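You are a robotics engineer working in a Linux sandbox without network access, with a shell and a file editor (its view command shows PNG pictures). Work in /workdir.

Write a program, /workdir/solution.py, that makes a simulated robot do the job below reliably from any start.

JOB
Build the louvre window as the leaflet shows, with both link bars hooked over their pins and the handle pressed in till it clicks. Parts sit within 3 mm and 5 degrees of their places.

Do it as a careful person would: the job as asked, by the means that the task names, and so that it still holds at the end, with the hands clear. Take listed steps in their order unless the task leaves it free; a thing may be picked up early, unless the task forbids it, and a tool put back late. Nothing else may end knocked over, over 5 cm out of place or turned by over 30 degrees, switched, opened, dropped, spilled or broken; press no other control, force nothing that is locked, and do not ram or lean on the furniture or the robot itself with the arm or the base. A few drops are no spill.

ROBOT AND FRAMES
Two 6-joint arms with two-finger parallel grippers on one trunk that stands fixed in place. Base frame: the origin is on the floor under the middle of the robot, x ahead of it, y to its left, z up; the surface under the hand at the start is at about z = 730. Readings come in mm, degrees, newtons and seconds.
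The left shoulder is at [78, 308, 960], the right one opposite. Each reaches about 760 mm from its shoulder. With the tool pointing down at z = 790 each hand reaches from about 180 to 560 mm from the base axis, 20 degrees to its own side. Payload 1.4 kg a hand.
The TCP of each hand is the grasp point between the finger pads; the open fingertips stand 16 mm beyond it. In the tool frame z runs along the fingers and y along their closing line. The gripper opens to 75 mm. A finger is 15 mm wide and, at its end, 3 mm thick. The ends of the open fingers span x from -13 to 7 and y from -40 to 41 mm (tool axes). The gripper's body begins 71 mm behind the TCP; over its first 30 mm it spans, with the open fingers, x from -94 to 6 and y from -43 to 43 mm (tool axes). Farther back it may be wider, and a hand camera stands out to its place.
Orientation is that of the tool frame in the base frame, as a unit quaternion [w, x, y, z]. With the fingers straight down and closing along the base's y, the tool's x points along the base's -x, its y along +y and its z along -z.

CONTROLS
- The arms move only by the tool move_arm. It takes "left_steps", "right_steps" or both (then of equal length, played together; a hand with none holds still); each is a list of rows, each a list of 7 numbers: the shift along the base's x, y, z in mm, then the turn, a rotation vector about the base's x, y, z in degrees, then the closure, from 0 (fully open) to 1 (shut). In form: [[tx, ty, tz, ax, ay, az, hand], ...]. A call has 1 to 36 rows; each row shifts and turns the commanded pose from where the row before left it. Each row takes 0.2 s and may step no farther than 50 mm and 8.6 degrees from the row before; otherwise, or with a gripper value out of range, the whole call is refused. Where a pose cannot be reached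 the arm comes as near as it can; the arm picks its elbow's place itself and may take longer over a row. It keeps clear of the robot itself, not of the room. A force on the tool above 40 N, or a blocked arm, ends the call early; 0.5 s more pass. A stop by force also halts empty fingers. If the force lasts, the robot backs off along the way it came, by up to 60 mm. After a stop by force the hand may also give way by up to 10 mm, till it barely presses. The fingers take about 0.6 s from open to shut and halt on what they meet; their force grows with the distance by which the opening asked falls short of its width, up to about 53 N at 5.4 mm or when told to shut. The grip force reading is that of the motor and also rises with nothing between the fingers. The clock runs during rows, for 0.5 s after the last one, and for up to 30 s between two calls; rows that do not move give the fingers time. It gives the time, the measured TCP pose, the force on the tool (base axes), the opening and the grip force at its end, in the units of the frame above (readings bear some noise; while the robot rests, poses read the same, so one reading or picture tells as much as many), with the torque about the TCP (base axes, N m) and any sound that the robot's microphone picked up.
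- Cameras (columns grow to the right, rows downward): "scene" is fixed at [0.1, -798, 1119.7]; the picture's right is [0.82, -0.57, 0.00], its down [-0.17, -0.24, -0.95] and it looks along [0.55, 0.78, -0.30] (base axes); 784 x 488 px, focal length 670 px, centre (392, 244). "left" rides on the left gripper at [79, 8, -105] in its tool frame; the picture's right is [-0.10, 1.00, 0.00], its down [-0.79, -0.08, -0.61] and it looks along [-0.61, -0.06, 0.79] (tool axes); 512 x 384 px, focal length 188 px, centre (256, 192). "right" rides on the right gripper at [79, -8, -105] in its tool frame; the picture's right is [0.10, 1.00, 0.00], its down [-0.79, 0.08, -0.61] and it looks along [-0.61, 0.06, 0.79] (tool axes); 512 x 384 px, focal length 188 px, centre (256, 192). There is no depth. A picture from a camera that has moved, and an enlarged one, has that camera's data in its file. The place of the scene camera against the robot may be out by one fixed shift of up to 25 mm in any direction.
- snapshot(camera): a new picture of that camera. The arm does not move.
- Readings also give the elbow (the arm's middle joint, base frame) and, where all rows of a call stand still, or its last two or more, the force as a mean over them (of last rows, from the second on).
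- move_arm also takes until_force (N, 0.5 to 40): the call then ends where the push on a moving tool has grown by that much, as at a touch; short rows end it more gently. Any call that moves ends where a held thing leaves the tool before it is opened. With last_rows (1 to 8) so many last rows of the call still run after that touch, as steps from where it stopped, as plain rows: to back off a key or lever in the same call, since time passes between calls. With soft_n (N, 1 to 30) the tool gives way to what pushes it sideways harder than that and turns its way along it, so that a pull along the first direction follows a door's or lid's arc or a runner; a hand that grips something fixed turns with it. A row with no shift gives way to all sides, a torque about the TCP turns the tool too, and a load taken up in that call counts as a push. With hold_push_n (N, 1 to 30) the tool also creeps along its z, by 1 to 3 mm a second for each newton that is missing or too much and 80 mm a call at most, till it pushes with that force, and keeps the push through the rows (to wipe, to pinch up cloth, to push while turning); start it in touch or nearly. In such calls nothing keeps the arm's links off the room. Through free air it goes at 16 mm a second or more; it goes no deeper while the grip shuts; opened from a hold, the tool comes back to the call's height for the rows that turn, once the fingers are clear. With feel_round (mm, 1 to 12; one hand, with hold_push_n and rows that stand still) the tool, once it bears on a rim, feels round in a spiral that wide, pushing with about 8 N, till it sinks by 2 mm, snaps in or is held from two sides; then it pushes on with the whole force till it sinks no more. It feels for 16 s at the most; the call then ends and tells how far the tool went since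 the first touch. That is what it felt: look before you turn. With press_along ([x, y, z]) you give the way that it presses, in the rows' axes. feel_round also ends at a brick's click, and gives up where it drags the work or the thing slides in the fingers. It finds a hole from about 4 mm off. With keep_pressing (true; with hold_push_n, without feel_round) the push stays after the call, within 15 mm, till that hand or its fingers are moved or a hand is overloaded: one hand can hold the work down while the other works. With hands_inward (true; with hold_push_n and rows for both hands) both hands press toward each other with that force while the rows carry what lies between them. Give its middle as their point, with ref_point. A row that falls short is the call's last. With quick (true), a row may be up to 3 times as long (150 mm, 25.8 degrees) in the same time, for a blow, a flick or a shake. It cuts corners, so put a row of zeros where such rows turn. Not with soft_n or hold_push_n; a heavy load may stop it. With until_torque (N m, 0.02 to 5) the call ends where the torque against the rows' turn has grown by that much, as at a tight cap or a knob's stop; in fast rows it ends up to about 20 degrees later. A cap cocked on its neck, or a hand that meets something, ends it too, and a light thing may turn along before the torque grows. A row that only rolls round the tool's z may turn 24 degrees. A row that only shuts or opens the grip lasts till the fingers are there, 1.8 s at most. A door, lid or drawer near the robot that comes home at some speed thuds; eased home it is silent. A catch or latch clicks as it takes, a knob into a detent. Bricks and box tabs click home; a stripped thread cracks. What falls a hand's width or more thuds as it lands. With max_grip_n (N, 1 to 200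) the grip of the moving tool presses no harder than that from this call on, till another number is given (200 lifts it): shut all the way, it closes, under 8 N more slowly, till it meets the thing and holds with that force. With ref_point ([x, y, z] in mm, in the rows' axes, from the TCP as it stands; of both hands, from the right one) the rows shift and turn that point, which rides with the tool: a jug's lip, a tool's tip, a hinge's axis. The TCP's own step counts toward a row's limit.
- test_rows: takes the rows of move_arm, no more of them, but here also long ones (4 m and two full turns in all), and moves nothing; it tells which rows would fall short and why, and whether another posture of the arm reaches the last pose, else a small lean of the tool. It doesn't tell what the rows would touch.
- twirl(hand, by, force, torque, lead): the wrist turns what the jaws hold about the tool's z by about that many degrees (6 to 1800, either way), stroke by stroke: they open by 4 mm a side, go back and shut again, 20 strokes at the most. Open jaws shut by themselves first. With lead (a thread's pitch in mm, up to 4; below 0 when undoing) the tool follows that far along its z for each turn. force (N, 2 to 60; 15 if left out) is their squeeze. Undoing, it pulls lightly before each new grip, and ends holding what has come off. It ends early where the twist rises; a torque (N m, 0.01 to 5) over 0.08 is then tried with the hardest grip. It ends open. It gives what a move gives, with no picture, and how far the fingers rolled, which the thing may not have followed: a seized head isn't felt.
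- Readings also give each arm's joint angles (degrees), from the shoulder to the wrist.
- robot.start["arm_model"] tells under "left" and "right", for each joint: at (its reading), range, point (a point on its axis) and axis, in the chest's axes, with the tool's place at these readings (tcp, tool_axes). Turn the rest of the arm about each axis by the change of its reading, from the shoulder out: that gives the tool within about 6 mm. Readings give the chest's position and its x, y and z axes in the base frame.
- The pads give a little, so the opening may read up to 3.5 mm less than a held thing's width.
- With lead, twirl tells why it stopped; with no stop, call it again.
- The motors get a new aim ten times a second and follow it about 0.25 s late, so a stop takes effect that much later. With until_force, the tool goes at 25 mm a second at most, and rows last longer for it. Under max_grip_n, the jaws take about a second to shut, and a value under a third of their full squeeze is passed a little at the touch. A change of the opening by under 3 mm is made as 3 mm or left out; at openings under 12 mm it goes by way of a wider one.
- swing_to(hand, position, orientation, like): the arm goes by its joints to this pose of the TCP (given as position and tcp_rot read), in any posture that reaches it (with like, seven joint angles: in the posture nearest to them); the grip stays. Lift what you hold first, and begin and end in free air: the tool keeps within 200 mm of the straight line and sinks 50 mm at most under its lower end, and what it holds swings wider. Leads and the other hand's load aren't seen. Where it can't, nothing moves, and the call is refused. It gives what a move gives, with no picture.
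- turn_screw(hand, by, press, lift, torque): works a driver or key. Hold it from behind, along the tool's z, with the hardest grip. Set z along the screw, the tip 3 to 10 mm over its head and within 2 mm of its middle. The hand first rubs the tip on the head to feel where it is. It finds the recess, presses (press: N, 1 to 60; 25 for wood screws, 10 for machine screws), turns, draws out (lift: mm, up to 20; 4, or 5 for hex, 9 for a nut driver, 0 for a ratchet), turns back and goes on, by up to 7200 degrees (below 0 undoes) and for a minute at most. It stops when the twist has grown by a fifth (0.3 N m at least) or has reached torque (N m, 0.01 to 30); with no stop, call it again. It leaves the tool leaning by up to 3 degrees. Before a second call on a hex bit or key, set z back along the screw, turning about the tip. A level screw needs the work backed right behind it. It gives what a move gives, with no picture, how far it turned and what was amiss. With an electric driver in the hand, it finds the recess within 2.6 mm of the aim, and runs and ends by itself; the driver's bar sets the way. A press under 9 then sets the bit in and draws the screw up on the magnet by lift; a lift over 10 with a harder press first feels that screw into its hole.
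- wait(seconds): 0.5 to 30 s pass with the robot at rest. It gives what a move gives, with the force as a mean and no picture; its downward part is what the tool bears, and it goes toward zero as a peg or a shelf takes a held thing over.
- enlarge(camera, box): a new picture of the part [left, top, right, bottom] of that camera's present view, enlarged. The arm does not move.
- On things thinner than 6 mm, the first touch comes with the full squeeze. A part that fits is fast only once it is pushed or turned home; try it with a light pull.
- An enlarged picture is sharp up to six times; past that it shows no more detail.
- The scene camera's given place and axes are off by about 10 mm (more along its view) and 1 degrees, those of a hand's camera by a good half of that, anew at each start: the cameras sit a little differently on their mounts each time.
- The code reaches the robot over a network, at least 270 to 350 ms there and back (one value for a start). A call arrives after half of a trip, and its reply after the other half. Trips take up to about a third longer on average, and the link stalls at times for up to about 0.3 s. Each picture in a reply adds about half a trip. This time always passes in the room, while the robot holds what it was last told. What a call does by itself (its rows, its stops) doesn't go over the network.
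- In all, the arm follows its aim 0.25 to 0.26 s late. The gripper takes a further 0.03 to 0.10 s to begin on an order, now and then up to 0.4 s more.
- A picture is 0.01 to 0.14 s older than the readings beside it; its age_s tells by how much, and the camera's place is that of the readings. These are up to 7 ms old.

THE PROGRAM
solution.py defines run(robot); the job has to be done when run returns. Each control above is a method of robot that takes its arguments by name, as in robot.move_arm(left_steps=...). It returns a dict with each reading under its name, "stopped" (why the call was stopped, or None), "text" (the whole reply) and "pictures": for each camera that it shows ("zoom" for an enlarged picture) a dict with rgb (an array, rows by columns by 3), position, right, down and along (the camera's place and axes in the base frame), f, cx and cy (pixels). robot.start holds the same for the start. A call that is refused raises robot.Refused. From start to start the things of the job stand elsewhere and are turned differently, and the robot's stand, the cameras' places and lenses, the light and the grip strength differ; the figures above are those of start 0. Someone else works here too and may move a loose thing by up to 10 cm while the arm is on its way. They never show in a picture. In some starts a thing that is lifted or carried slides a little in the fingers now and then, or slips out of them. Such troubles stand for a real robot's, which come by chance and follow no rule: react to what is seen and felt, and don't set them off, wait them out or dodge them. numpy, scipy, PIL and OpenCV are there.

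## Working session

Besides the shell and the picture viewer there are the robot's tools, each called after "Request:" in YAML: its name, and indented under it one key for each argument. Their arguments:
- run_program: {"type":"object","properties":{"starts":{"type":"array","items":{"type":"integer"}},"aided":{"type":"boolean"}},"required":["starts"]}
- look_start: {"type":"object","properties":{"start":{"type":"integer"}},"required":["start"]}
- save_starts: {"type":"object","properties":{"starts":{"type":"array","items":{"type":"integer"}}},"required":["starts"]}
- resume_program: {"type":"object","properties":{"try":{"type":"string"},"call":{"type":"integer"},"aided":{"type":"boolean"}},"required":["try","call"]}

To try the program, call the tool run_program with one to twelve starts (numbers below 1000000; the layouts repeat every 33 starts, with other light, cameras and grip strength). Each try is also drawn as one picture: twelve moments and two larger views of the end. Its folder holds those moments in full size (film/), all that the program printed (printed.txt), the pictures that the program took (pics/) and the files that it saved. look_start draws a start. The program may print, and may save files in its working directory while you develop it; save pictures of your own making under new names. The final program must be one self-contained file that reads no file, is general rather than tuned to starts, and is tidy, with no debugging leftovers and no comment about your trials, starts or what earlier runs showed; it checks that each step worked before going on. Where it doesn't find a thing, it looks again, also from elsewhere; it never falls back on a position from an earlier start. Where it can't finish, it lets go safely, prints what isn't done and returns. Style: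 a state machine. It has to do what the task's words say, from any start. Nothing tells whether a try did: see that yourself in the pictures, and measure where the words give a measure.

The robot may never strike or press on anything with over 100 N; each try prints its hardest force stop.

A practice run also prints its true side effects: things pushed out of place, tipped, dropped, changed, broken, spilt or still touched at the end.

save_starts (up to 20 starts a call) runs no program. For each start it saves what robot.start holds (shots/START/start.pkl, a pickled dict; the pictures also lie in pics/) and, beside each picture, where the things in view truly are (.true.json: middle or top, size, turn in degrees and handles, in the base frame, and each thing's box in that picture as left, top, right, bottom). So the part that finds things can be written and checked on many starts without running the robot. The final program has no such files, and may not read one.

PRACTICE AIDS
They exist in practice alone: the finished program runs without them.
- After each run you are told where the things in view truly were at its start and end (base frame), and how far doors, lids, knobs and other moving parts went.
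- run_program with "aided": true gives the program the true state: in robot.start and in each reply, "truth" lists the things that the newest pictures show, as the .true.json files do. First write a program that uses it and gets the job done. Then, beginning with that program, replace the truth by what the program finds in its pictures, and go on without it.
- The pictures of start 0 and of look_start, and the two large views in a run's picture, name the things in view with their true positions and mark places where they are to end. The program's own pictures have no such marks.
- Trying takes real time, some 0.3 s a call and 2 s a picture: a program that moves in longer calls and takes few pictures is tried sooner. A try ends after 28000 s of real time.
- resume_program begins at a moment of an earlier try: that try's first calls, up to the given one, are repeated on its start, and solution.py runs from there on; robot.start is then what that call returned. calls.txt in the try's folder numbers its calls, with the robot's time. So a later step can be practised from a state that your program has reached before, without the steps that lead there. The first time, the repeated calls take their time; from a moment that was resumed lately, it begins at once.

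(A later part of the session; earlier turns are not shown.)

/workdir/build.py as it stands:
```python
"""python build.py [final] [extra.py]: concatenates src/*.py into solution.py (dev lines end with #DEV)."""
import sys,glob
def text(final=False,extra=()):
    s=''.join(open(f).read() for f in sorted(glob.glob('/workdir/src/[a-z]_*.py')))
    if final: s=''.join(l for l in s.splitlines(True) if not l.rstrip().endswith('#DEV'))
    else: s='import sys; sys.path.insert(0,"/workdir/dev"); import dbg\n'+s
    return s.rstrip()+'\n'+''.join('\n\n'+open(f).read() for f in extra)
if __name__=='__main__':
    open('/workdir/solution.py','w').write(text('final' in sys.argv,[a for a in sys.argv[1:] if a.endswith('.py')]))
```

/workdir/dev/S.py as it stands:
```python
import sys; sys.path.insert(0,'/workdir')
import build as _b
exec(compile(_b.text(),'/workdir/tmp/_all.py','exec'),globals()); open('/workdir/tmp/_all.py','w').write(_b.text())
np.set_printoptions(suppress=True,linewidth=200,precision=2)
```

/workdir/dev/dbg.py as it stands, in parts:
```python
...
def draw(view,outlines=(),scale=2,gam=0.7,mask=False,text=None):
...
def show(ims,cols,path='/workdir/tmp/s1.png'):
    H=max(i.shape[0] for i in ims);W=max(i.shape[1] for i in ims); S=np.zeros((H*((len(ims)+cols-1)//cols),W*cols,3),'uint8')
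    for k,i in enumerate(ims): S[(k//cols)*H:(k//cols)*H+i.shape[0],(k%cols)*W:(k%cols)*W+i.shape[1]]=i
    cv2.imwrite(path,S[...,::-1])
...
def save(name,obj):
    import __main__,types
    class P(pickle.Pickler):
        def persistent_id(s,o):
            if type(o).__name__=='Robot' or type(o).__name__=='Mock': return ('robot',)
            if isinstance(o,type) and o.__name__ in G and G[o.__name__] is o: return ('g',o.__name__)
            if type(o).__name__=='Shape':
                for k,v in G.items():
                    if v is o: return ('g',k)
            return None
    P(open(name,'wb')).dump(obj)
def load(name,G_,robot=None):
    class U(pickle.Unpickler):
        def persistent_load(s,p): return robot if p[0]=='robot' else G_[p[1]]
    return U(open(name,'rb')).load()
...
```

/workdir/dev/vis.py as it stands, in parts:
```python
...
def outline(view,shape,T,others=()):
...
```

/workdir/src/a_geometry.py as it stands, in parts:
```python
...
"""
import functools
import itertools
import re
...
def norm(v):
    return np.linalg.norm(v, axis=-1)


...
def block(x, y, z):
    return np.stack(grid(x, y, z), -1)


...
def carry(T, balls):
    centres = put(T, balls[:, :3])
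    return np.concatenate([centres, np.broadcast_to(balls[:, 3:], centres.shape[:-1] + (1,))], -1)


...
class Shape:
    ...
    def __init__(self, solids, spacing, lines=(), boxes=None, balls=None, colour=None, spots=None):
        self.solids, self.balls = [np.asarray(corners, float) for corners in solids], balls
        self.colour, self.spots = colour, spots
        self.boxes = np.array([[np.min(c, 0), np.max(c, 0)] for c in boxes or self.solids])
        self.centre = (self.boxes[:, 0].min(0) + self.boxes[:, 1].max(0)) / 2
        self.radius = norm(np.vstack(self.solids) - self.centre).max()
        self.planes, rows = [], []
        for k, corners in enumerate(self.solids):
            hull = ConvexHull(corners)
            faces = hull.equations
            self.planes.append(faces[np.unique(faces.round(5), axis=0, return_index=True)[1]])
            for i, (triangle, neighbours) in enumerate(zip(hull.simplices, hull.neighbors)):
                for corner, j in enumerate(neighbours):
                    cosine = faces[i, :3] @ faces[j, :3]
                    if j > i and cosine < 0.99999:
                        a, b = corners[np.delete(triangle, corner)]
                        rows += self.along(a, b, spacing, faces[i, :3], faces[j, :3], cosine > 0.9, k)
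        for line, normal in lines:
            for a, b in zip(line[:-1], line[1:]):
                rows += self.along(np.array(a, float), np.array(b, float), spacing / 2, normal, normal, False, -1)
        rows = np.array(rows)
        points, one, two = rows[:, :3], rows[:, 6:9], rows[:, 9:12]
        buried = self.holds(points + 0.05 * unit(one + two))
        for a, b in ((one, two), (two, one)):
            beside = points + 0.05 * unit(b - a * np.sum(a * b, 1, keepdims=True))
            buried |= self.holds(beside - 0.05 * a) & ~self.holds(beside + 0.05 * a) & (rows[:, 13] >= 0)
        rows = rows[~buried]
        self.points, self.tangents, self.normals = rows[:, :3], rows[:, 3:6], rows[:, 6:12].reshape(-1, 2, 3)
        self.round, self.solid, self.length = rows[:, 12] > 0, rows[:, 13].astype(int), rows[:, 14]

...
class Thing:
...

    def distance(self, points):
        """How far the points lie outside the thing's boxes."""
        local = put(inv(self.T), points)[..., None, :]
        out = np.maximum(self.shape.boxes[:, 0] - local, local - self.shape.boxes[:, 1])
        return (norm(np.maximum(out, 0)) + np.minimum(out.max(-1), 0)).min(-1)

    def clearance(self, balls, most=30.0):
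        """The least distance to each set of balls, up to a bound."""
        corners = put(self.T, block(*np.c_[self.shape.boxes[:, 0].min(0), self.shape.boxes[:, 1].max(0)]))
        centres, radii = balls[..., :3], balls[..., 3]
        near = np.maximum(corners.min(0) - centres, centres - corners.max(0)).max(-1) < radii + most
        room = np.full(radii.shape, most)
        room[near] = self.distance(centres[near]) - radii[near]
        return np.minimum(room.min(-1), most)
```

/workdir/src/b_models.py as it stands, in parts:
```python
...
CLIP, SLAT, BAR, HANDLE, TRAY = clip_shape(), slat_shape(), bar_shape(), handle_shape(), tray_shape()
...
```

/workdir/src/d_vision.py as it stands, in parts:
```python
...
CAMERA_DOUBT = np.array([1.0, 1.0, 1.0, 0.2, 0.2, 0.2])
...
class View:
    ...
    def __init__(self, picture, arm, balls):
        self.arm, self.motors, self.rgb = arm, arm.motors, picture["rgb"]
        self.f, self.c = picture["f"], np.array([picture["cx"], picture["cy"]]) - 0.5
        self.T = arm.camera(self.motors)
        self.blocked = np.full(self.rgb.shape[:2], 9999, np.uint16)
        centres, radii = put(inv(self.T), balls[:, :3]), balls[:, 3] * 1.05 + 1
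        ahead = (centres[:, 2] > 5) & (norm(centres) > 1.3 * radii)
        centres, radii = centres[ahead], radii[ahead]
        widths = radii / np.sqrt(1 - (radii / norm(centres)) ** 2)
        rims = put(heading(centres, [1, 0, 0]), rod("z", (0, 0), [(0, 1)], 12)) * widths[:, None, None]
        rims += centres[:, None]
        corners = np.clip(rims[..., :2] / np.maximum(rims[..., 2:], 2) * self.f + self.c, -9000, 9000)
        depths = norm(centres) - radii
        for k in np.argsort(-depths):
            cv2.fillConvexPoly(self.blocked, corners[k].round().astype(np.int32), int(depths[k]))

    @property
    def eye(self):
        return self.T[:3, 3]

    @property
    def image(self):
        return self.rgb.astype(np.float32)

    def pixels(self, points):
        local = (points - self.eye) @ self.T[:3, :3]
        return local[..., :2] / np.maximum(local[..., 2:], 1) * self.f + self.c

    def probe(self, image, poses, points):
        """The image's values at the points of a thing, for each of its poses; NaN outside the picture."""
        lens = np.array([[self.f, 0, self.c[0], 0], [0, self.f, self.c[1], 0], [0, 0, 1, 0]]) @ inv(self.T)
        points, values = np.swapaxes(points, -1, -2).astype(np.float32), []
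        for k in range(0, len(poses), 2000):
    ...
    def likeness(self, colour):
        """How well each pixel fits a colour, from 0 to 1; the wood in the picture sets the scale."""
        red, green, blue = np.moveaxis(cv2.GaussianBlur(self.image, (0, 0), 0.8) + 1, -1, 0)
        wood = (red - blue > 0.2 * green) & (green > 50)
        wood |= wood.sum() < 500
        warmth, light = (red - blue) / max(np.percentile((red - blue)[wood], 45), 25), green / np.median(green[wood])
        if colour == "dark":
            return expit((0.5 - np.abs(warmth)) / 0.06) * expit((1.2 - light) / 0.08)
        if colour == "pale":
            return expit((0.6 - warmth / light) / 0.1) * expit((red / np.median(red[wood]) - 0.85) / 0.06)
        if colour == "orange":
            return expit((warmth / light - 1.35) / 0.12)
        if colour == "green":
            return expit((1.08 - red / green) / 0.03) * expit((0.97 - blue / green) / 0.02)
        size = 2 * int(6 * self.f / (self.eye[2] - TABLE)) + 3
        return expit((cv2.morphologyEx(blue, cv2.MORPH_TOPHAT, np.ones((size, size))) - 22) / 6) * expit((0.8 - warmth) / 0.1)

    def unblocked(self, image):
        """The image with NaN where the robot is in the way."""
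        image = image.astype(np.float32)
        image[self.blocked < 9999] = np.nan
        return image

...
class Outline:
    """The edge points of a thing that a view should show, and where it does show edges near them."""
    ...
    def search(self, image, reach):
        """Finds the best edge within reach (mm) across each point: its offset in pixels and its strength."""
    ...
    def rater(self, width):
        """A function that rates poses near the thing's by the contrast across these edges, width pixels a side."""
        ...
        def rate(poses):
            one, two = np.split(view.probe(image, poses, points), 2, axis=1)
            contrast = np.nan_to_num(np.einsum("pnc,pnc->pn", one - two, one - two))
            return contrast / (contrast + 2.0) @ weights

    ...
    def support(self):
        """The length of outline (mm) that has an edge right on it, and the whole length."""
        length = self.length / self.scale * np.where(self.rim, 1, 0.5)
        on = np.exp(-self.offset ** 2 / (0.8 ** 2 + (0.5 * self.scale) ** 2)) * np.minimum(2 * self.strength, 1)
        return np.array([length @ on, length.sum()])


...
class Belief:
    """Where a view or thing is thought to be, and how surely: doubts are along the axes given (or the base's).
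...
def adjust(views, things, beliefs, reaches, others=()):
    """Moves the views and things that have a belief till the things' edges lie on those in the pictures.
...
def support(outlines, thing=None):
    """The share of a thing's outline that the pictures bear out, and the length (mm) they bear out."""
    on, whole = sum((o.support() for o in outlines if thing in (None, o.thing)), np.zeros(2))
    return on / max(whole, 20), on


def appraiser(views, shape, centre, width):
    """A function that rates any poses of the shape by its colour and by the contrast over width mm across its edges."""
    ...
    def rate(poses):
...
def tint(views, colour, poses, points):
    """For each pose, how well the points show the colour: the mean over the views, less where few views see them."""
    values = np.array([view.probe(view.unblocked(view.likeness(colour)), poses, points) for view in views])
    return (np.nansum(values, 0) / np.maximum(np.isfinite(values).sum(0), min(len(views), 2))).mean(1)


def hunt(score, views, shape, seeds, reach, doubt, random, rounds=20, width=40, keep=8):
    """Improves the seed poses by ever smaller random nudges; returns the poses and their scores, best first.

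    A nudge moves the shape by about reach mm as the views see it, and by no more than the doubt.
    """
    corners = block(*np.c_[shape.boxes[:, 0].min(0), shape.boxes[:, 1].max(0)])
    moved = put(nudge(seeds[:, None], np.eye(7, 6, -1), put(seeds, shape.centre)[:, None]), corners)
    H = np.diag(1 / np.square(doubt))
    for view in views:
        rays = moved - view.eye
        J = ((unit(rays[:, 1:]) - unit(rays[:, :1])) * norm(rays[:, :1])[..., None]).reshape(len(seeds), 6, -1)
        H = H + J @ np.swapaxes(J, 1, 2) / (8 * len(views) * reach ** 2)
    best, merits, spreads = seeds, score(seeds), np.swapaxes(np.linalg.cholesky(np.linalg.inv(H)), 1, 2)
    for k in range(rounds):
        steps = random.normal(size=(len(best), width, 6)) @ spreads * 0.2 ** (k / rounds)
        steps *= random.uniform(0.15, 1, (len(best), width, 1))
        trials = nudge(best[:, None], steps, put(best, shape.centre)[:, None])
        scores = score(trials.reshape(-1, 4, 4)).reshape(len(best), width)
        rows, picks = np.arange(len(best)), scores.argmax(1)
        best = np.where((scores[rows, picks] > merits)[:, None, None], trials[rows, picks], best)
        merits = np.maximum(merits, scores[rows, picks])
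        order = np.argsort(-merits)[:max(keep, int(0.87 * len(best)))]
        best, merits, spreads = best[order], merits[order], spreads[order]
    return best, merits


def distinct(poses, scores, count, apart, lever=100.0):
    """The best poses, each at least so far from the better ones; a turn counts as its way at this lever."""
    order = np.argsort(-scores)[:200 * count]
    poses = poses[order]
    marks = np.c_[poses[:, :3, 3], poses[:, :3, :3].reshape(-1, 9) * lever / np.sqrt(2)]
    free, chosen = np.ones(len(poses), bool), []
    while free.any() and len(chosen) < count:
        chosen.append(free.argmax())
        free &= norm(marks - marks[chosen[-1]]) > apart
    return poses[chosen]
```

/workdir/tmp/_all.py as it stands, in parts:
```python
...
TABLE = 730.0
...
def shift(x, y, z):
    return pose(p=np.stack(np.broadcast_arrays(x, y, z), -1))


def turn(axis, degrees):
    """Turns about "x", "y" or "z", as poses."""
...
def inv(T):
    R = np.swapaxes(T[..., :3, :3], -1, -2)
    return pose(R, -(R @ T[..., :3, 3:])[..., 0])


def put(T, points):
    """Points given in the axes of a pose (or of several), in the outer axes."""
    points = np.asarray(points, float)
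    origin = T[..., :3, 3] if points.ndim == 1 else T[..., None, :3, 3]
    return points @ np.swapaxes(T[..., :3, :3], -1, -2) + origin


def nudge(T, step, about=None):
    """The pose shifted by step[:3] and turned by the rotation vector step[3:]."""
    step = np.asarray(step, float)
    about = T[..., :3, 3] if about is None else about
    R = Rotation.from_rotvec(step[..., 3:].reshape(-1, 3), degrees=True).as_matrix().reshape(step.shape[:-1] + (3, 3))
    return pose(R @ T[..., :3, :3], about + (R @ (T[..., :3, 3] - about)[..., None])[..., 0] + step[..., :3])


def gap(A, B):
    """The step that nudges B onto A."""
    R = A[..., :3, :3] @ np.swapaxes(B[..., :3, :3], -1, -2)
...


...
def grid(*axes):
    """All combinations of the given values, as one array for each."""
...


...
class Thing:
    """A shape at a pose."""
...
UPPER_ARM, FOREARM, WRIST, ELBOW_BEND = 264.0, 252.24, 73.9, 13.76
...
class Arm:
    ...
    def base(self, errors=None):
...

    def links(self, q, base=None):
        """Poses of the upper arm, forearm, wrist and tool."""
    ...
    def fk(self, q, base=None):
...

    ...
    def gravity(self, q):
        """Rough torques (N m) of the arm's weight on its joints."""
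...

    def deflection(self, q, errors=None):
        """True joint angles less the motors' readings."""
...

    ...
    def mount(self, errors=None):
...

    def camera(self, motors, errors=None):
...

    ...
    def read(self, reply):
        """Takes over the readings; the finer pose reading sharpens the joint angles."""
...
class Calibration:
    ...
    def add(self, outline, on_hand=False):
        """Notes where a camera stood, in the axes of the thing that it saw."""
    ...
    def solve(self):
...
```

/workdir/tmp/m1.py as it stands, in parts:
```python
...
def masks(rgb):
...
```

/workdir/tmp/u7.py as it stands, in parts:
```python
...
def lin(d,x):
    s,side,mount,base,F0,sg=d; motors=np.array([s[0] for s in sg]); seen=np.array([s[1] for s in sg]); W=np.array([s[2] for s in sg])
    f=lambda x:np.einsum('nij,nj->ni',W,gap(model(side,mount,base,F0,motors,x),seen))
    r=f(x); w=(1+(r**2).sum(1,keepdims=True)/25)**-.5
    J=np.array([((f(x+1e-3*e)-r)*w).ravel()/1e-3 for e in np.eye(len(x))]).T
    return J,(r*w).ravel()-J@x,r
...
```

View /workdir/tmp/s1.png

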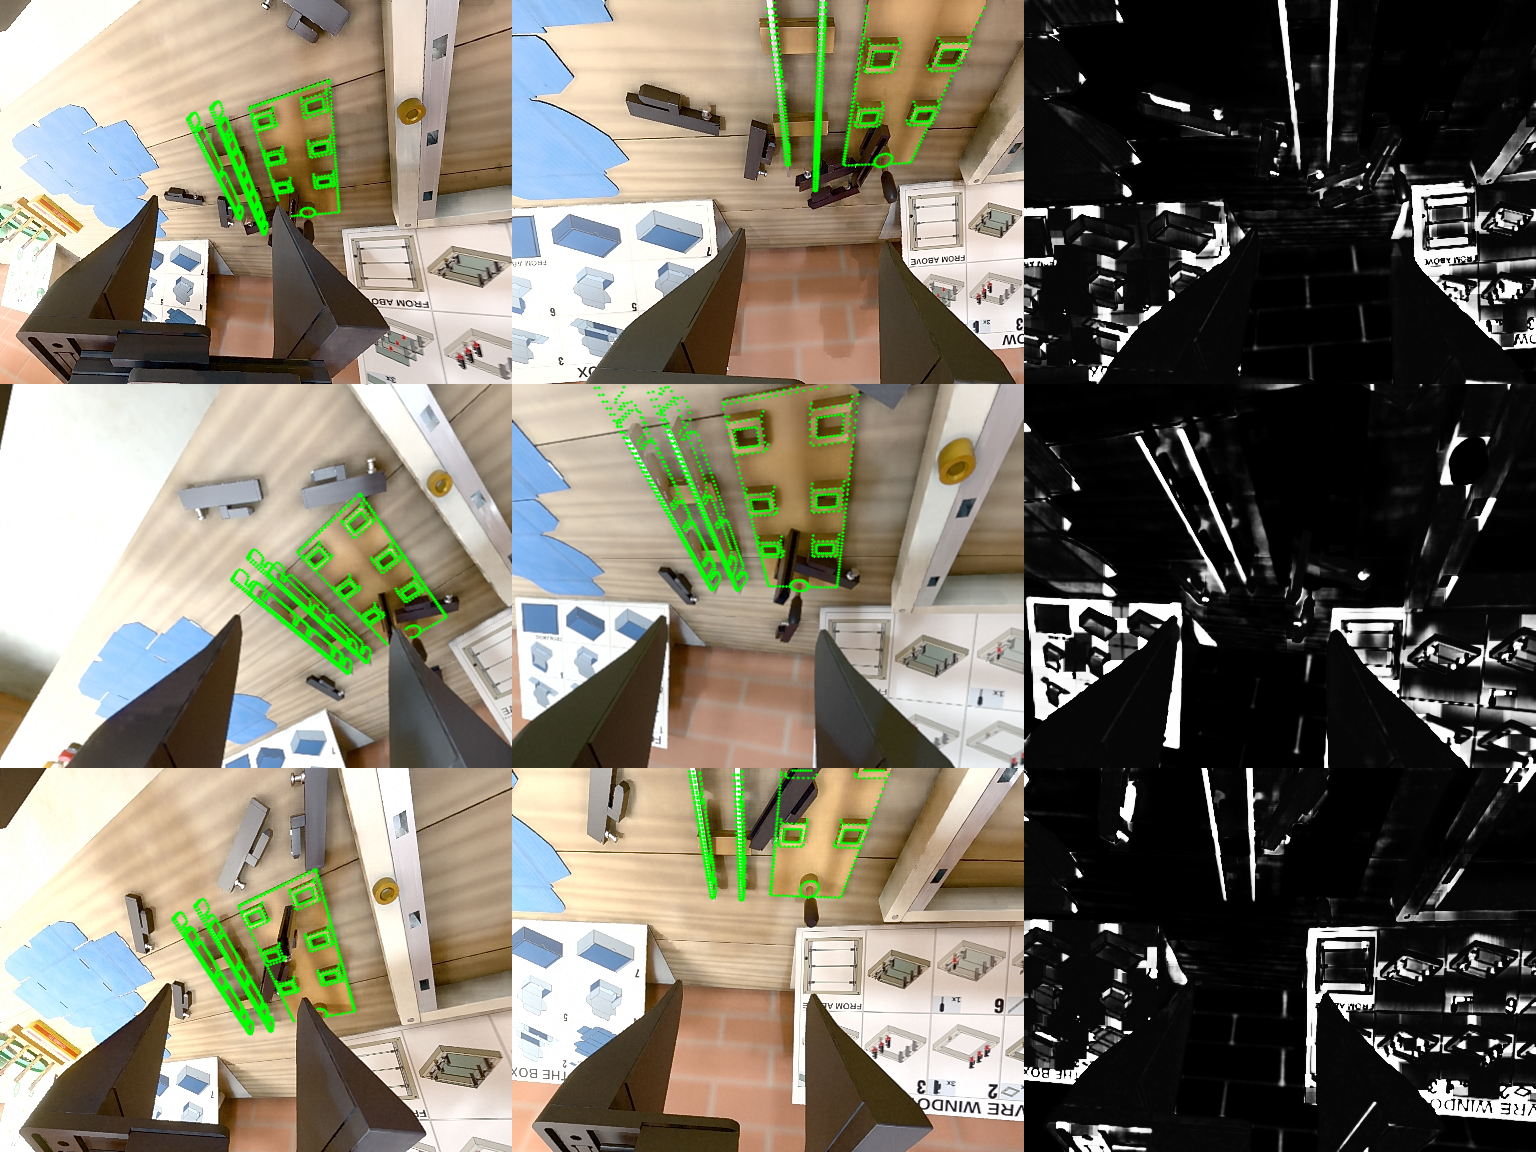

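```bash
cd /workdir && python - <<'E'
s=open('src/d_vision.py').read()
s=s.replace('''def distinct(poses''','''def register(view, things, doubt, random, others=()):
    """Sets a view's pose by things whose places are known; returns their outlines."""
    outlines = [Outline(view, thing, [*things, *others]) for thing in things]
    outlines = [outline for outline in outlines if len(outline.index) > 10]
    if outlines:
        first, worlds = outlines[0].thing, nudge(np.eye(4), random.normal(size=(1500, 6)) * doubt, view.eye)
        for size, count in ((2.5, 24), (1.2, 6)):
            raters = [(outline.rater(max(size * np.median(outline.scale), 0.9)), outline.thing) for outline in outlines]

            def score(poses):
                return sum(rate(poses @ inv(first.T) @ thing.T) for rate, thing in raters)

            seeds = (worlds @ first.T)[np.argsort(-score(worlds @ first.T))[:count]]
            worlds = hunt(score, [view], first.shape, seeds, 2 * size, 2 * doubt, random, 12, 24, 6)[0] @ inv(first.T)
        view.T = inv(worlds[0]) @ view.T
    return adjust([view], things, [Belief(view, doubt)], (2, 2, 1.5, 1.5), others)


def distinct(poses''')
open('src/d_vision.py','w').write(s)
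E
cat > tmp/f3.py <<'E'
exec(open('tmp/f1.py').read().split('ims=[]')[0]); import old
ims=[]
for k in sys.argv[1:]:
    S,V,tr=old.load(k)
    R=[v for v in V if getattr(v,'tag','')=='right']
    x,y,yaw=grid(np.arange(260,640,14),np.arange(-450,0,14),np.arange(0,360,10)); seeds=shift(x,y,TABLE)@turn('z',yaw)
    seeds=seeds[np.argsort(-tint(R,'orange',seeds,TRAY.spots))[:3000]]
    P,sc=search(R,TRAY,seeds,[15,15,.01,.01,.01,8],(5,2)); tray=Thing(TRAY,P[0]); print(tray.T[:3,3],S.frame.T[:3,3]); E0=S.right.errors.copy()
    for v in R:
        v.T=T0=v.arm.camera(v.motors); t=time.time()
        for th in (S.frame,tray):
            v.T=T0
            O=register(v,[th],4*CAMERA_DOUBT,rng,[S.frame,tray])
            if O:
                sh,ln=support(O); print('  %.2f %4d'%(sh,ln),gap(v.T,T0),end='')
                if sh>.6 and ln>400: S.calibration.add(O[0])
        S.calibration.solve(); print(v.motors.round(),'%.1f'%(time.time()-t))
    print(S.calibration.chi.round()); print(tray.T[:3,3],S.frame.T[:3,3],[a['centre'] for a in tr if 'frame' in a['name'] or 'handle' in a['name']])
    print(E0,'\n',S.right.errors)
    dbg.G=vars(SS); S.tray=tray; dbg.save(f'tmp/c{k[-2:]}.pkl',(S,V,tr))
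E
python tmp/f3.py 015_start36 015_start38 015_start39
```

```text
[ 456.91 -161.79  730.01] [415.68 105.13 730.  ]
  0.82  984 [ 0.85 -0.72  0.72  0.98 -0.22  0.04]  0.77 1074 [-4.59 -8.04 -0.15  1.05 -0.52  0.26][ 28.  15.  89.  81. 109.  57.] 0.7
  0.76 2165 [-0.5   0.03 -1.24  0.6  -0.03  0.17]  0.74  970 [ 2.49  2.15 -6.85  0.93 -0.07  0.19][-34.  17.  90.  78.  68. -44.] 1.1
  0.75 1866 [-1.25 -0.17 -1.29  0.23 -0.11 -0.1 ]  0.74 1005 [-3.2   1.02 -8.26  0.4  -0.78 -0.47][-20.  -4. 106.  74.  74. -31.] 0.8
  0.84  386 [-14.87   6.47   1.23  -0.96  -1.38  -0.91]  0.79  827 [-2.42  0.52 -1.32 -0.09 -0.31 -0.17][  3.   2. 110.  41.  87.   9.] 0.4
  0.75  453 [-4.55 -7.28  9.5  -0.3   0.22  0.26]  0.79  756 [-1.93  1.38  0.08 -0.23 -0.22 -0.1 ][-18.   9.  99.  48.  64.  -9.] 0.4
  0.61  345 [ 11.    10.98 -22.29   1.74  -0.06   0.02]  0.80  861 [-2.31 -0.05 -0.47 -0.11 -0.21 -0.4 ][-16.   6. 104.  45.  71.  -7.] 0.5
[ 1.  6.  8.  0.  4.  3.  0.  7.  3.  1.  3. 10.  6.  3.  2. 13.  2. 12.  2. 24.  2.  5.]
[ 460.47 -157.79  730.01] [415.71 104.98 730.  ] [[418.0, 104.0, 761.0], [557.0, -156.0, 776.0]]
[ 0.3   0.27  0.27 -0.65  0.73  0.23 -0.12  0.27 -2.97  0.46 -0.96 -0.39 -0.66  1.57 -0.49  2.63 -0.01 -0.43 -0.08] 
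 [ 0.3   0.54  0.67 -1.03  0.53  0.35  0.34 -0.54 -2.54  0.4  -1.55 -0.13 -1.24  1.06 -0.52  2.81 -0.06 -0.23  0.01]
[ 509.34 -210.97  730.  ] [463.14  50.75 730.  ]
  0.61  499 [ 2.29 10.16  0.53 -1.57  0.    0.41]  0.76 1053 [-2.77 -6.64 -0.85  0.73 -0.51 -0.01][15. 19. 81. 80. 94. 62.] 0.9
  0.69 1659 [-0.34 -1.66  3.45  0.45 -0.19  0.09]  0.73  951 [ 0.53  2.26 -6.82  0.85 -0.71 -0.04][-31.  12.  89.  77.  72. -51.] 1.1
  0.67 1467 [ 0.18 -1.06 -0.3  -0.03 -0.45 -0.06]  0.64  851 [ 4.27  4.53 17.54 -2.47  0.43  0.53][-29.   9.  99.  80.  68. -34.] 1.1
  0.79  789 [-0.19  1.25 -0.93  0.19 -0.06  0.06]  0.73  954 [-2.16 -1.77 -3.42  0.15 -0.44  0.13][ 23.  12. 102.  48. 114.  35.] 0.8
  0.67  886 [-6.2   4.01  2.17 -0.38 -0.28 -0.49]  0.81 1130 [-2.26  2.2   0.11 -0.21 -0.2  -0.14][-20.  21.  92.  49.  72. -16.] 0.7
  0.78 1011 [-1.8   1.68  2.47 -0.3   0.04 -0.17]  0.76 1107 [-2.07  0.81 -0.89 -0.14 -0.16 -0.21][-5. 23. 75. 66. 91. -3.] 0.8
[ 1. 10.  2.  3.  1.  3.  0.  5.  5.  2.  5.  4. 59.  6. 13. 16.  5. 34.  3.  8. 17.  4.  7.  3.]
[ 510.42 -208.05  730.  ] [462.9   50.38 730.  ] [[464.0, 49.0, 761.0], [604.0, -207.0, 776.0]]
[ 0.3   0.03  0.45 -1.85  1.49  0.01  0.03  0.41 -7.43  2.33 -0.99 -0.18 -0.56  2.36  0.37  9.55 -0.67  0.49  0.2 ] 
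 [ 0.27  0.25  0.66 -1.98  1.2   0.12  0.36 -0.11 -6.9   2.32 -1.98 -0.25 -1.08  2.24  0.35  9.2  -0.79  0.55  0.21]
[ 455.19 -212.57  730.  ] [419.93  39.17 730.  ]
  0.86 1058 [ 0.59 -1.86 -0.96  0.84 -0.23 -0.26]  0.78 1075 [ -6.03 -10.43  -1.11   0.81  -0.36   0.75][ 21.  15.  90.  77. 103.  56.] 0.8
  0.66 1133 [ 1.03 -0.95  1.98  0.61 -0.44  0.06]  0.73 1001 [-2.12  4.72 -1.06  0.34 -0.99 -0.11][-70.  15. 121.  71.  49.  78.] 0.9
  0.82  809 [-2.15 13.36  8.47 -1.61 -0.18  0.09]  0.63  808 [-4.46  2.46 -9.7   0.45 -0.99 -0.03][-76. -34. 139.  79.  55. 105.] 0.7
  0.77  720 [-1.76 -0.75  4.33 -0.19  0.11 -0.05]  0.74  628 [-1.9  -3.16 -2.03  0.42 -0.33 -0.16][ 5. 11. 91. 49. 95. 11.] 0.5
  0.74  796 [-3.61 -2.22  3.   -0.02  0.03  0.01]  0.72  803 [-1.06  0.13 -1.26 -0.   -0.15  0.07][-14.   2. 111.  37.  79.  -8.] 0.6
  0.78  728 [-0.36 -2.92  4.61  0.02  0.2   0.14]  0.72  706 [-1.52 -0.59 -1.73  0.14 -0.42 -0.18][ -4.   9. 103.  40.  87.   8.] 0.6
[ 1.  9.  4.  1.  1.  2.  1.  3.  1.  1.  3. 16. 13.  6.  8.  6. 49. 40. 12.  4. 17.  2. 16.  4.]
[ 458.94 -208.54  730.  ] [419.78  39.37 730.  ] [[422.0, 39.0, 761.0], [554.0, -207.0, 776.0]]
[ 0.45  0.13  0.23  2.43  1.58 -1.33  0.45 -0.17  8.85  1.9  -0.44 -0.38  0.   -0.31  0.07  1.18  0.13 -0.92 -0.66] 
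 [ 0.43  0.35  0.49  2.42  1.22 -1.19  0.6  -0.64  9.68  1.47 -1.98 -0.31 -0.74 -0.62  0.19  1.62  0.2  -0.87 -0.62]
```

```bash
cd /workdir && cat > tmp/k1.py <<'E'
import sys; sys.path.insert(0,'dev')
from S import *; import S as SS
from scipy.optimize import least_squares
D=[dbg.load(f'tmp/c{k}.pkl',vars(SS))[0] for k in (36,38,39)]
def torques(arm,q,mc):
    # gravity torques from point masses: gripper on the roll axis, camera off it
    up,fore,wr,tool=arm.links(q,arm.drawn_base); g=np.array([0,0,-9.81e-3])
    P=[(put(tool,[-44,0,-110]),0.75),(put(tool,[80,0,-122]),mc)]
    o5=put(wr,[0,0,WRIST]); ax4=wr[...,:3,1]; ax5=arm.sign*wr[...,:3,0]; ax6=arm.sign*tool[...,:3,2]; o6=put(tool,[-44,0,0])
    t=lambda o,a,P:sum(np.sum(np.cross(p-o,m*g)*a,-1) for p,m in P)
    return np.stack([t(wr[...,:3,3],ax4,P+[(o5,.45)]),t(o5,ax5,P),t(o6,ax6,P)],-1)
def fit(S,feat,doubt,show=False):
    c=S.calibration; arm=S.right; motors,seen,W,lm=map(np.array,zip(*c.sightings[arm])); F=feat(arm,motors); n=F.shape[1]
    def res(x,raw=False):
        e=x[:19]; marks=nudge(np.array([t.T for t in c.landmarks]),np.r_[0,0,0,x[19:22]].reshape(2,3)@c.FLAT)
        q=motors+arm.deflection(motors,e)+np.einsum('nkj,k->nj',F,x[22:])
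        cam=np.where(lm[:,None,None]<0,arm.mount(e),inv(marks)[lm]@arm.fk(q,arm.base(e))@arm.mount(e))
        r=np.einsum('nij,nj->ni',W,gap(cam,seen))
        if raw: return r
        r=r/(1+(r**2).sum(1,keepdims=True)/25)**.25
        return np.r_[r.ravel(),e/c.DOUBT,x[22:]/doubt]
    s=least_squares(res,np.r_[arm.errors,np.zeros(3+n)])
    return 2*s.cost,s.x[22:],(res(s.x,True)**2).sum(1)
I=np.eye(6)
def mk(*fs): return lambda a,q:np.stack([f(a,q)[:,None]*I[j] for j,f in fs],1) if fs else np.zeros((len(q),0,6))
G=lambda j:(j,lambda a,q:a.gravity(q)[:,j]/5)
B=lambda j,mc=0.05:(j,lambda a,q:np.tanh(torques(a,q,mc)[:,j-3]/0.02))
E=lambda j,mc=0.05:(j,lambda a,q:torques(a,q,mc)[:,j-3]/(.1 if j==5 else 1))
Sc=lambda j:(j,lambda a,q:np.radians(q[:,j]-[0,0,90,0,90,0][j]))
Cs=lambda j:(j,lambda a,q:np.cos(np.radians(q[:,j])))
for name,fs in dict(none=[],g2=[G(1)],g3=[G(2)],b4=[B(3)],b5=[B(4)],b5c=[B(4,.15)],b50=[B(4,0)],b6=[B(5)],e5=[E(4,.3)],e6=[E(5)],s1=[Sc(0)],s2=[Sc(1)],s3=[Sc(2)],s4=[Sc(3)],s5=[Sc(4)],s6=[Sc(5)],c6=[Cs(5)],c1=[Cs(0)],
   b456=[B(3),B(4),B(5)],all=[B(3),B(4),B(5),G(1),G(2)]).items():
    R=[fit(S,mk(*fs),1.) for S in D]; print(name,[(int(r[0]),r[1]) for r in R])
for S in D:
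    a=S.right; m=np.array([s[0] for s in S.calibration.sightings[a]]); print(np.c_[m.round(),torques(a,m,.05),fit(S,mk(),1)[2].round()][:9])
E
python tmp/k1.py
```

```text
none [(92, array([], dtype=float64)), (165, array([], dtype=float64)), (168, array([], dtype=float64))]
g2 [(88, array([0.19])), (162, array([0.24])), (167, array([0.12]))]
g3 [(90, array([0.71])), (164, array([0.48])), (168, array([0.11]))]
b4 [(91, array([0.06])), (158, array([0.19])), (166, array([0.12]))]
b5 [(91, array([0.13])), (165, array([0.03])), (168, array([0.06]))]
b5c [(91, array([0.18])), (165, array([0.05])), (168, array([-0.04]))]
b50 [(90, array([0.13])), (165, array([-0.01])), (168, array([0.06]))]
b6 [(92, array([0.05])), (164, array([0.08])), (168, array([-0.06]))]
e5 [(92, array([-0.19])), (165, array([-0.02])), (168, array([-0.03]))]
e6 [(92, array([0.18])), (164, array([0.27])), (168, array([-0.19]))]
s1 [(91, array([-0.1])), (163, array([-0.16])), (163, array([-0.17]))]
s2 [(89, array([0.26])), (162, array([0.41])), (167, array([0.19]))]
s3 [(90, array([-0.19])), (161, array([-0.3])), (168, array([0.]))]
s4 [(92, array([-0.09])), (165, array([0.14])), (168, array([-0.22]))]
s5 [(91, array([-0.31])), (165, array([-0.12])), (167, array([-0.33]))]
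s6 [(90, array([-0.07])), (164, array([-0.05])), (165, array([-0.07]))]
c6 [(92, array([0.07])), (165, array([0.04])), (165, array([0.18]))]
c1 [(92, array([0.16])), (165, array([0.09])), (162, array([-0.42]))]
b456 [(90, array([0.05, 0.12, 0.04])), (157, array([0.19, 0.02, 0.08])), (164, array([ 0.14,  0.06, -0.1 ]))]
all [(82, array([0.07, 0.13, 0.04, 0.22, 0.81])), (155, array([0.17, 0.03, 0.07, 0.15, 0.43])), (162, array([ 0.15,  0.07, -0.07,  0.15,  0.1 ]))]
[[ 16.   -13.   117.    62.    58.   -62.     0.29   0.18  -0.     7.  ]
 [ 31.    44.    52.    79.    60.   -66.     0.09   0.17  -0.01   3.  ]
 [ 31.    44.    52.    79.    60.   -66.     0.09   0.17  -0.01   1.  ]
 [ 44.    17.    80.    54.    72.    39.     0.59   0.15  -0.03   3.  ]
 [ 18.    22.    89.    47.    56.   113.     0.49   0.27  -0.01  10.  ]
 [ 28.    15.    89.    81.   109.    57.    -0.16  -0.09   0.02   6.  ]
 [ 28.    15.    89.    81.   109.    57.    -0.16  -0.09   0.02   3.  ]
 [-34.    17.    90.    78.    68.   -44.    -0.15   0.12  -0.02   2.  ]
 [-34.    17.    90.    78.    68.   -44.    -0.15   0.12  -0.02  13.  ]]
[[ 10.    30.    66.    71.    60.   -69.     0.27   0.17   0.     5.  ]
 [ 16.     7.   103.    36.    66.   -49.     0.7    0.11   0.01   5.  ]
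 [ 16.     7.   103.    36.    66.   -49.     0.7    0.11   0.01   2.  ]
 [ 33.    16.    83.    52.    72.    39.     0.58   0.15  -0.03   5.  ]
 [  0.    27.    88.    59.    46.    99.     0.14   0.34   0.     4.  ]
 [ 15.    19.    81.    80.    94.    62.    -0.02   0.02   0.    59.  ]
 [ 15.    19.    81.    80.    94.    62.    -0.02   0.02   0.     7.  ]
 [-31.    12.    89.    77.    72.   -51.     0.02   0.09  -0.01  13.  ]
 [-31.    12.    89.    77.    72.   -51.     0.02   0.09  -0.01  17.  ]]
[[ 16.   -13.   117.    62.    58.   -62.     0.29   0.18  -0.     3.  ]
 [ 21.    43.    57.    82.    55.   -68.    -0.09   0.2   -0.02   1.  ]
 [ 21.    43.    57.    82.    55.   -68.    -0.09   0.2   -0.02   1.  ]
 [ 30.     8.    93.    57.    72.    23.     0.45   0.15  -0.03   3.  ]
 [ 19.    21.    88.    69.    61.   110.     0.06   0.26   0.01  16.  ]
 [ 21.    15.    90.    77.   103.    56.    -0.09  -0.05   0.01  13.  ]
 [ 21.    15.    90.    77.   103.    56.    -0.09  -0.05   0.01   6.  ]
 [-70.    15.   121.    71.    49.    78.    -0.54   0.3    0.02   8.  ]
 [-70.    15.   121.    71.    49.    78.    -0.54   0.3    0.02   6.  ]]
```

```bash
cd /workdir && python - <<'E'
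s=open('src/a_geometry.py').read()
s=s.replace("import functools\n","import copy\nimport functools\n")
s=s.replace('''    def distance(self, points):''','''    @property
    def balls(self):
        return carry(self.T, self.shape.balls)

    @property
    def corners(self):
        return put(self.T, self.shape.corners)

    def distance(self, points):''')
s=s.replace('''        self.centre = (self.boxes[:, 0].min(0) + self.boxes[:, 1].max(0)) / 2
''','''        self.corners = block(*np.c_[self.boxes[:, 0].min(0), self.boxes[:, 1].max(0)])
        self.centre = self.corners.mean(0)
''')
s=s.replace('''        corners = put(self.T, block(*np.c_[self.shape.boxes[:, 0].min(0), self.shape.boxes[:, 1].max(0)]))
        centres, radii = balls[..., :3], balls[..., 3]
''','''        corners, centres, radii = self.corners, balls[..., :3], balls[..., 3]
''')
open('src/a_geometry.py','w').write(s)
s=open('src/d_vision.py').read()
s=s.replace('''    corners = block(*np.c_[shape.boxes[:, 0].min(0), shape.boxes[:, 1].max(0)])
    moved = put(nudge(seeds[:, None], np.eye(7, 6, -1), put(seeds, shape.centre)[:, None]), corners)''','''    moved = put(nudge(seeds[:, None], np.eye(7, 6, -1), put(seeds, shape.centre)[:, None]), shape.corners)''')
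s=s.replace('''    def unblocked(self''','''    def without(self, things):
        """The same view with what these things cover left out."""
        view = copy.copy(self)
        view.blocked = self.blocked.copy()
        for thing in things:
            for corners in thing.shape.solids:
                corners = put(thing.T, corners)
                if ((corners - self.eye) @ self.T[:3, 2] > 20).all():
                    cv2.fillConvexPoly(view.blocked, cv2.convexHull(self.pixels(corners).round().astype(np.int32)), 0)
        return view

    def unblocked(self''')
s=s.replace('''        red, green, blue = np.moveaxis(cv2.GaussianBlur(self.image, (0, 0), 0.8) + 1, -1, 0)
''','''        if colour not in self.masks:
            self.masks[colour] = self.mask(colour)
        return self.masks[colour]

    def mask(self, colour):
        red, green, blue = np.moveaxis(cv2.GaussianBlur(self.image, (0, 0), 0.8) + 1, -1, 0)
''')
s=s.replace("        self.T = arm.camera(self.motors)\n","        self.T, self.masks = arm.camera(self.motors), {}\n")
open('src/d_vision.py','w').write(s)
E
cat > tmp/c1.py <<'E'
import sys,pickle,time; sys.path.insert(0,'dev')
from S import *; import S as SS
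rng=np.random.default_rng(0)
def tumbled(views,shape,axis,low,high,solid):
    """Poses in which the shape may lie in a part of the table, judged by colour alone."""
    spots=shift(*grid(np.arange(low[0],high[0],7),np.arange(low[1],high[1],7),TABLE+np.array([7,14,22,30,39,48])))
    merit=tint(views,shape.colour,spots,np.zeros((1,3)))
    for thing in solid: merit[thing.distance(spots[:,:3,3])<2]=0
    spots=distinct(spots[merit>0.6],merit[merit>0.6],1500,1)
    if not len(spots): return spots
    yaw,pitch=grid(np.arange(0,180,12),(-55,-32,-14,0,14,32,55))
    lines=(spots[:,None]@np.vstack([turn('z',yaw)@turn('y',90+pitch),[np.eye(4)]])).reshape(-1,4,4)
    half=0.42*np.ptp(shape.corners[:,2]); sunk=lines[:,2,3]-half*np.abs(lines[:,2,2])-TABLE
    lines=lines[(sunk>0)&(sunk<36)]
    merit=tint(views,shape.colour,lines,block([0],[0],np.linspace(-half,half,7)))
    lines=lines[np.argsort(-merit)[:min(6000,np.sum(merit>0.6))]]
    lines=lines[rng.permutation(len(lines))[:1200]]
    flip,roll=grid((0,180),np.arange(0,360,45))
    return (lines[:,None]@turn('x',flip)@turn('z',roll)@shift(*-np.array(axis))).reshape(-1,4,4)
def resting(shape,poses):
    balls=carry(poses,shape.balls); low=(balls[...,2]-balls[...,3]).min(-1)-TABLE
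    return -(np.minimum(low+2,0)/12)**2-np.clip(low-2,0,60)/400
def search(views,shape,seeds,doubt,widths,prior,limit,least,count=48):
    found=[]; centre=put(seeds,shape.centre).mean(0)
    while len(found)<limit and len(seeds):
        rest=[v.without(found) for v in views]; poses=seeds
        for k,width in enumerate(widths):
            rate=appraiser(rest,shape,centre,width); score=lambda T:rate(T)+prior(T)
            sc=score(poses)
            if k==0: seeds=seeds[np.argsort(-sc)[:len(seeds)*(7 if found else 5)//10+1]]
            poses=distinct(poses,sc,count//(k+1),2*width,shape.radius/2)
            poses,scores=hunt(score,views,shape,poses,2.5*width,doubt,rng,rounds=12,width=30,keep=count//(k+2))
        new=[]
        for T,s in zip(poses,scores):
            th=Thing(shape,T); th.score=s
            if s>max(least,scores[0]-.25) and all(o.clearance(th.balls)>-3 for o in found) and all(o.clearance(th.balls)>15 for o in new): new.append(th)
        if not new: break
        found+=new
        keep=np.ones(len(seeds),bool)
        for th in new: keep&=th.distance(put(seeds,shape.spots[::4])).min(1)>-1
        seeds=seeds[keep]
    return found
if __name__=='__main__':
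  ims=[]
  for k in sys.argv[1:]:
    S,V,tr=dbg.load(f'tmp/c{k}.pkl',vars(SS))
    for v in V: v.T=v.arm.camera(v.motors); v.masks={}
    R=[v for v in V if getattr(v,'tag','')=='right']; t=time.time()
    seeds=tumbled(R,CLIP,(-7,0,45),(180,-560),(790,0),[S.frame]); print(len(seeds),time.time()-t)
    F=search(R,CLIP,seeds,[10,10,8,20,20,20],(3,1.5),lambda T:resting(CLIP,T),7,0.1); print(time.time()-t)
    C=np.array(list({tuple(a['centre']) for a in tr if 'clip' in a['name']}))
    O=adjust(R,F,[Belief(v,CAMERA_DOUBT) for v in R]+[Belief(f,[3,3,3,8,8,8]) for f in F],(2,2,1.5,1.5))
    for f in F: d=C-f.centre; print(f.centre,'%.2f'%f.score,'%.2f %d'%support(O,f),d[norm(d).argmin()],f.T[2,:3])
    print(time.time()-t)
    for v in (R[0],R[3],R[4]): ims.append(dbg.draw(v,O,1))
  dbg.show(ims,3)
E
python tmp/c1.py 36 38 39
```

```text
19200 1.3924362659454346
11.91033935546875
[ 483.08 -402.64  737.95] 1.06 0.84 2253 [ 0.92 -0.36  0.05] [0.12 0.99 0.  ]
[ 276.44 -128.48  737.21] 1.04 0.83 988 [1.56 0.48 0.79] [0.13 0.99 0.01]
[ 548.99 -323.46  737.51] 1.02 0.81 2112 [ 1.01 -0.54  0.49] [ 0.11  0.99 -0.  ]
[ 541.86 -179.71  752.01] 0.79 0.79 1991 [ 1.14 -0.29 -0.01] [-1.   -0.01 -0.01]
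[ 639.53 -218.95  737.27] 0.78 0.80 1662 [ 0.47 -1.05  0.73] [0.12 0.99 0.01]
[ 558.57 -233.69  760.04] 0.75 0.74 1659 [ 0.43 -0.31  0.96] [-0.04 -0.9   0.43]
[ 770.14 -422.84  747.7 ] 0.59 0.39 364 [-130.14  202.84   -9.7 ] [0.99 0.15 0.04]
13.176715612411499
19200 1.1193766593933105
9.687896966934204
[ 635.33 -409.28  736.99] 0.91 0.75 1408 [-0.33  0.28  1.01] [ 0.11  0.99 -0.  ]
[ 765.83 -244.06  736.31] 0.77 0.67 1196 [-1.83  0.06  1.69] [0.14 0.99 0.02]
[ 380.13 -164.3   740.14] 0.73 0.57 839 [ 0.87  0.3  -0.14] [-0.08  1.    0.05]
[ 582.73 -170.47  743.2 ] 0.54 0.47 1062 [ 0.27 -0.53  0.8 ] [ 0.17  0.98 -0.03]
[ 304.5  -275.02  736.3 ] 0.69 0.48 685 [ 2.5  -1.98  1.7 ] [0.04 1.   0.01]
[593.87  -9.65 751.78] 0.47 0.30 351 [ -10.87 -161.35   -7.78] [-0.58  0.69  0.42]
[724.11 -22.91 788.67] 0.44 0.38 250 [-141.11 -148.09  -44.67] [ 0.52 -0.75 -0.41]
[ 799.72 -481.06  748.46] 0.38 0.27 320 [-164.72   72.06  -10.46] [ 0.79 -0.59 -0.16]
11.037341594696045
19200 1.0528991222381592
10.420998096466064
[ 466.46 -445.54  738.62] 1.01 0.83 2280 [ 3.54  1.54 -0.62] [0.1  0.99 0.  ]
[ 302.08 -221.66  737.73] 0.92 0.82 1303 [2.92 0.66 0.27] [ 0.08  1.   -0.01]
[ 464.2  -252.8   751.67] 0.91 0.86 2644 [ 2.8   0.8  -0.67] [-0.45  0.88 -0.11]
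[ 315.85 -411.73  739.12] 0.89 0.82 1107 [ 3.15  0.73 -1.12] [ 0.12  0.99 -0.  ]
[ 303.28 -152.78  737.54] 1.04 0.83 1060 [2.72 0.78 0.46] [0.13 0.99 0.01]
[666.52 -28.72 780.66] 0.59 0.46 391 [-199.52 -223.28  -29.66] [ 0.53  0.69 -0.5 ]
11.382656335830688
```

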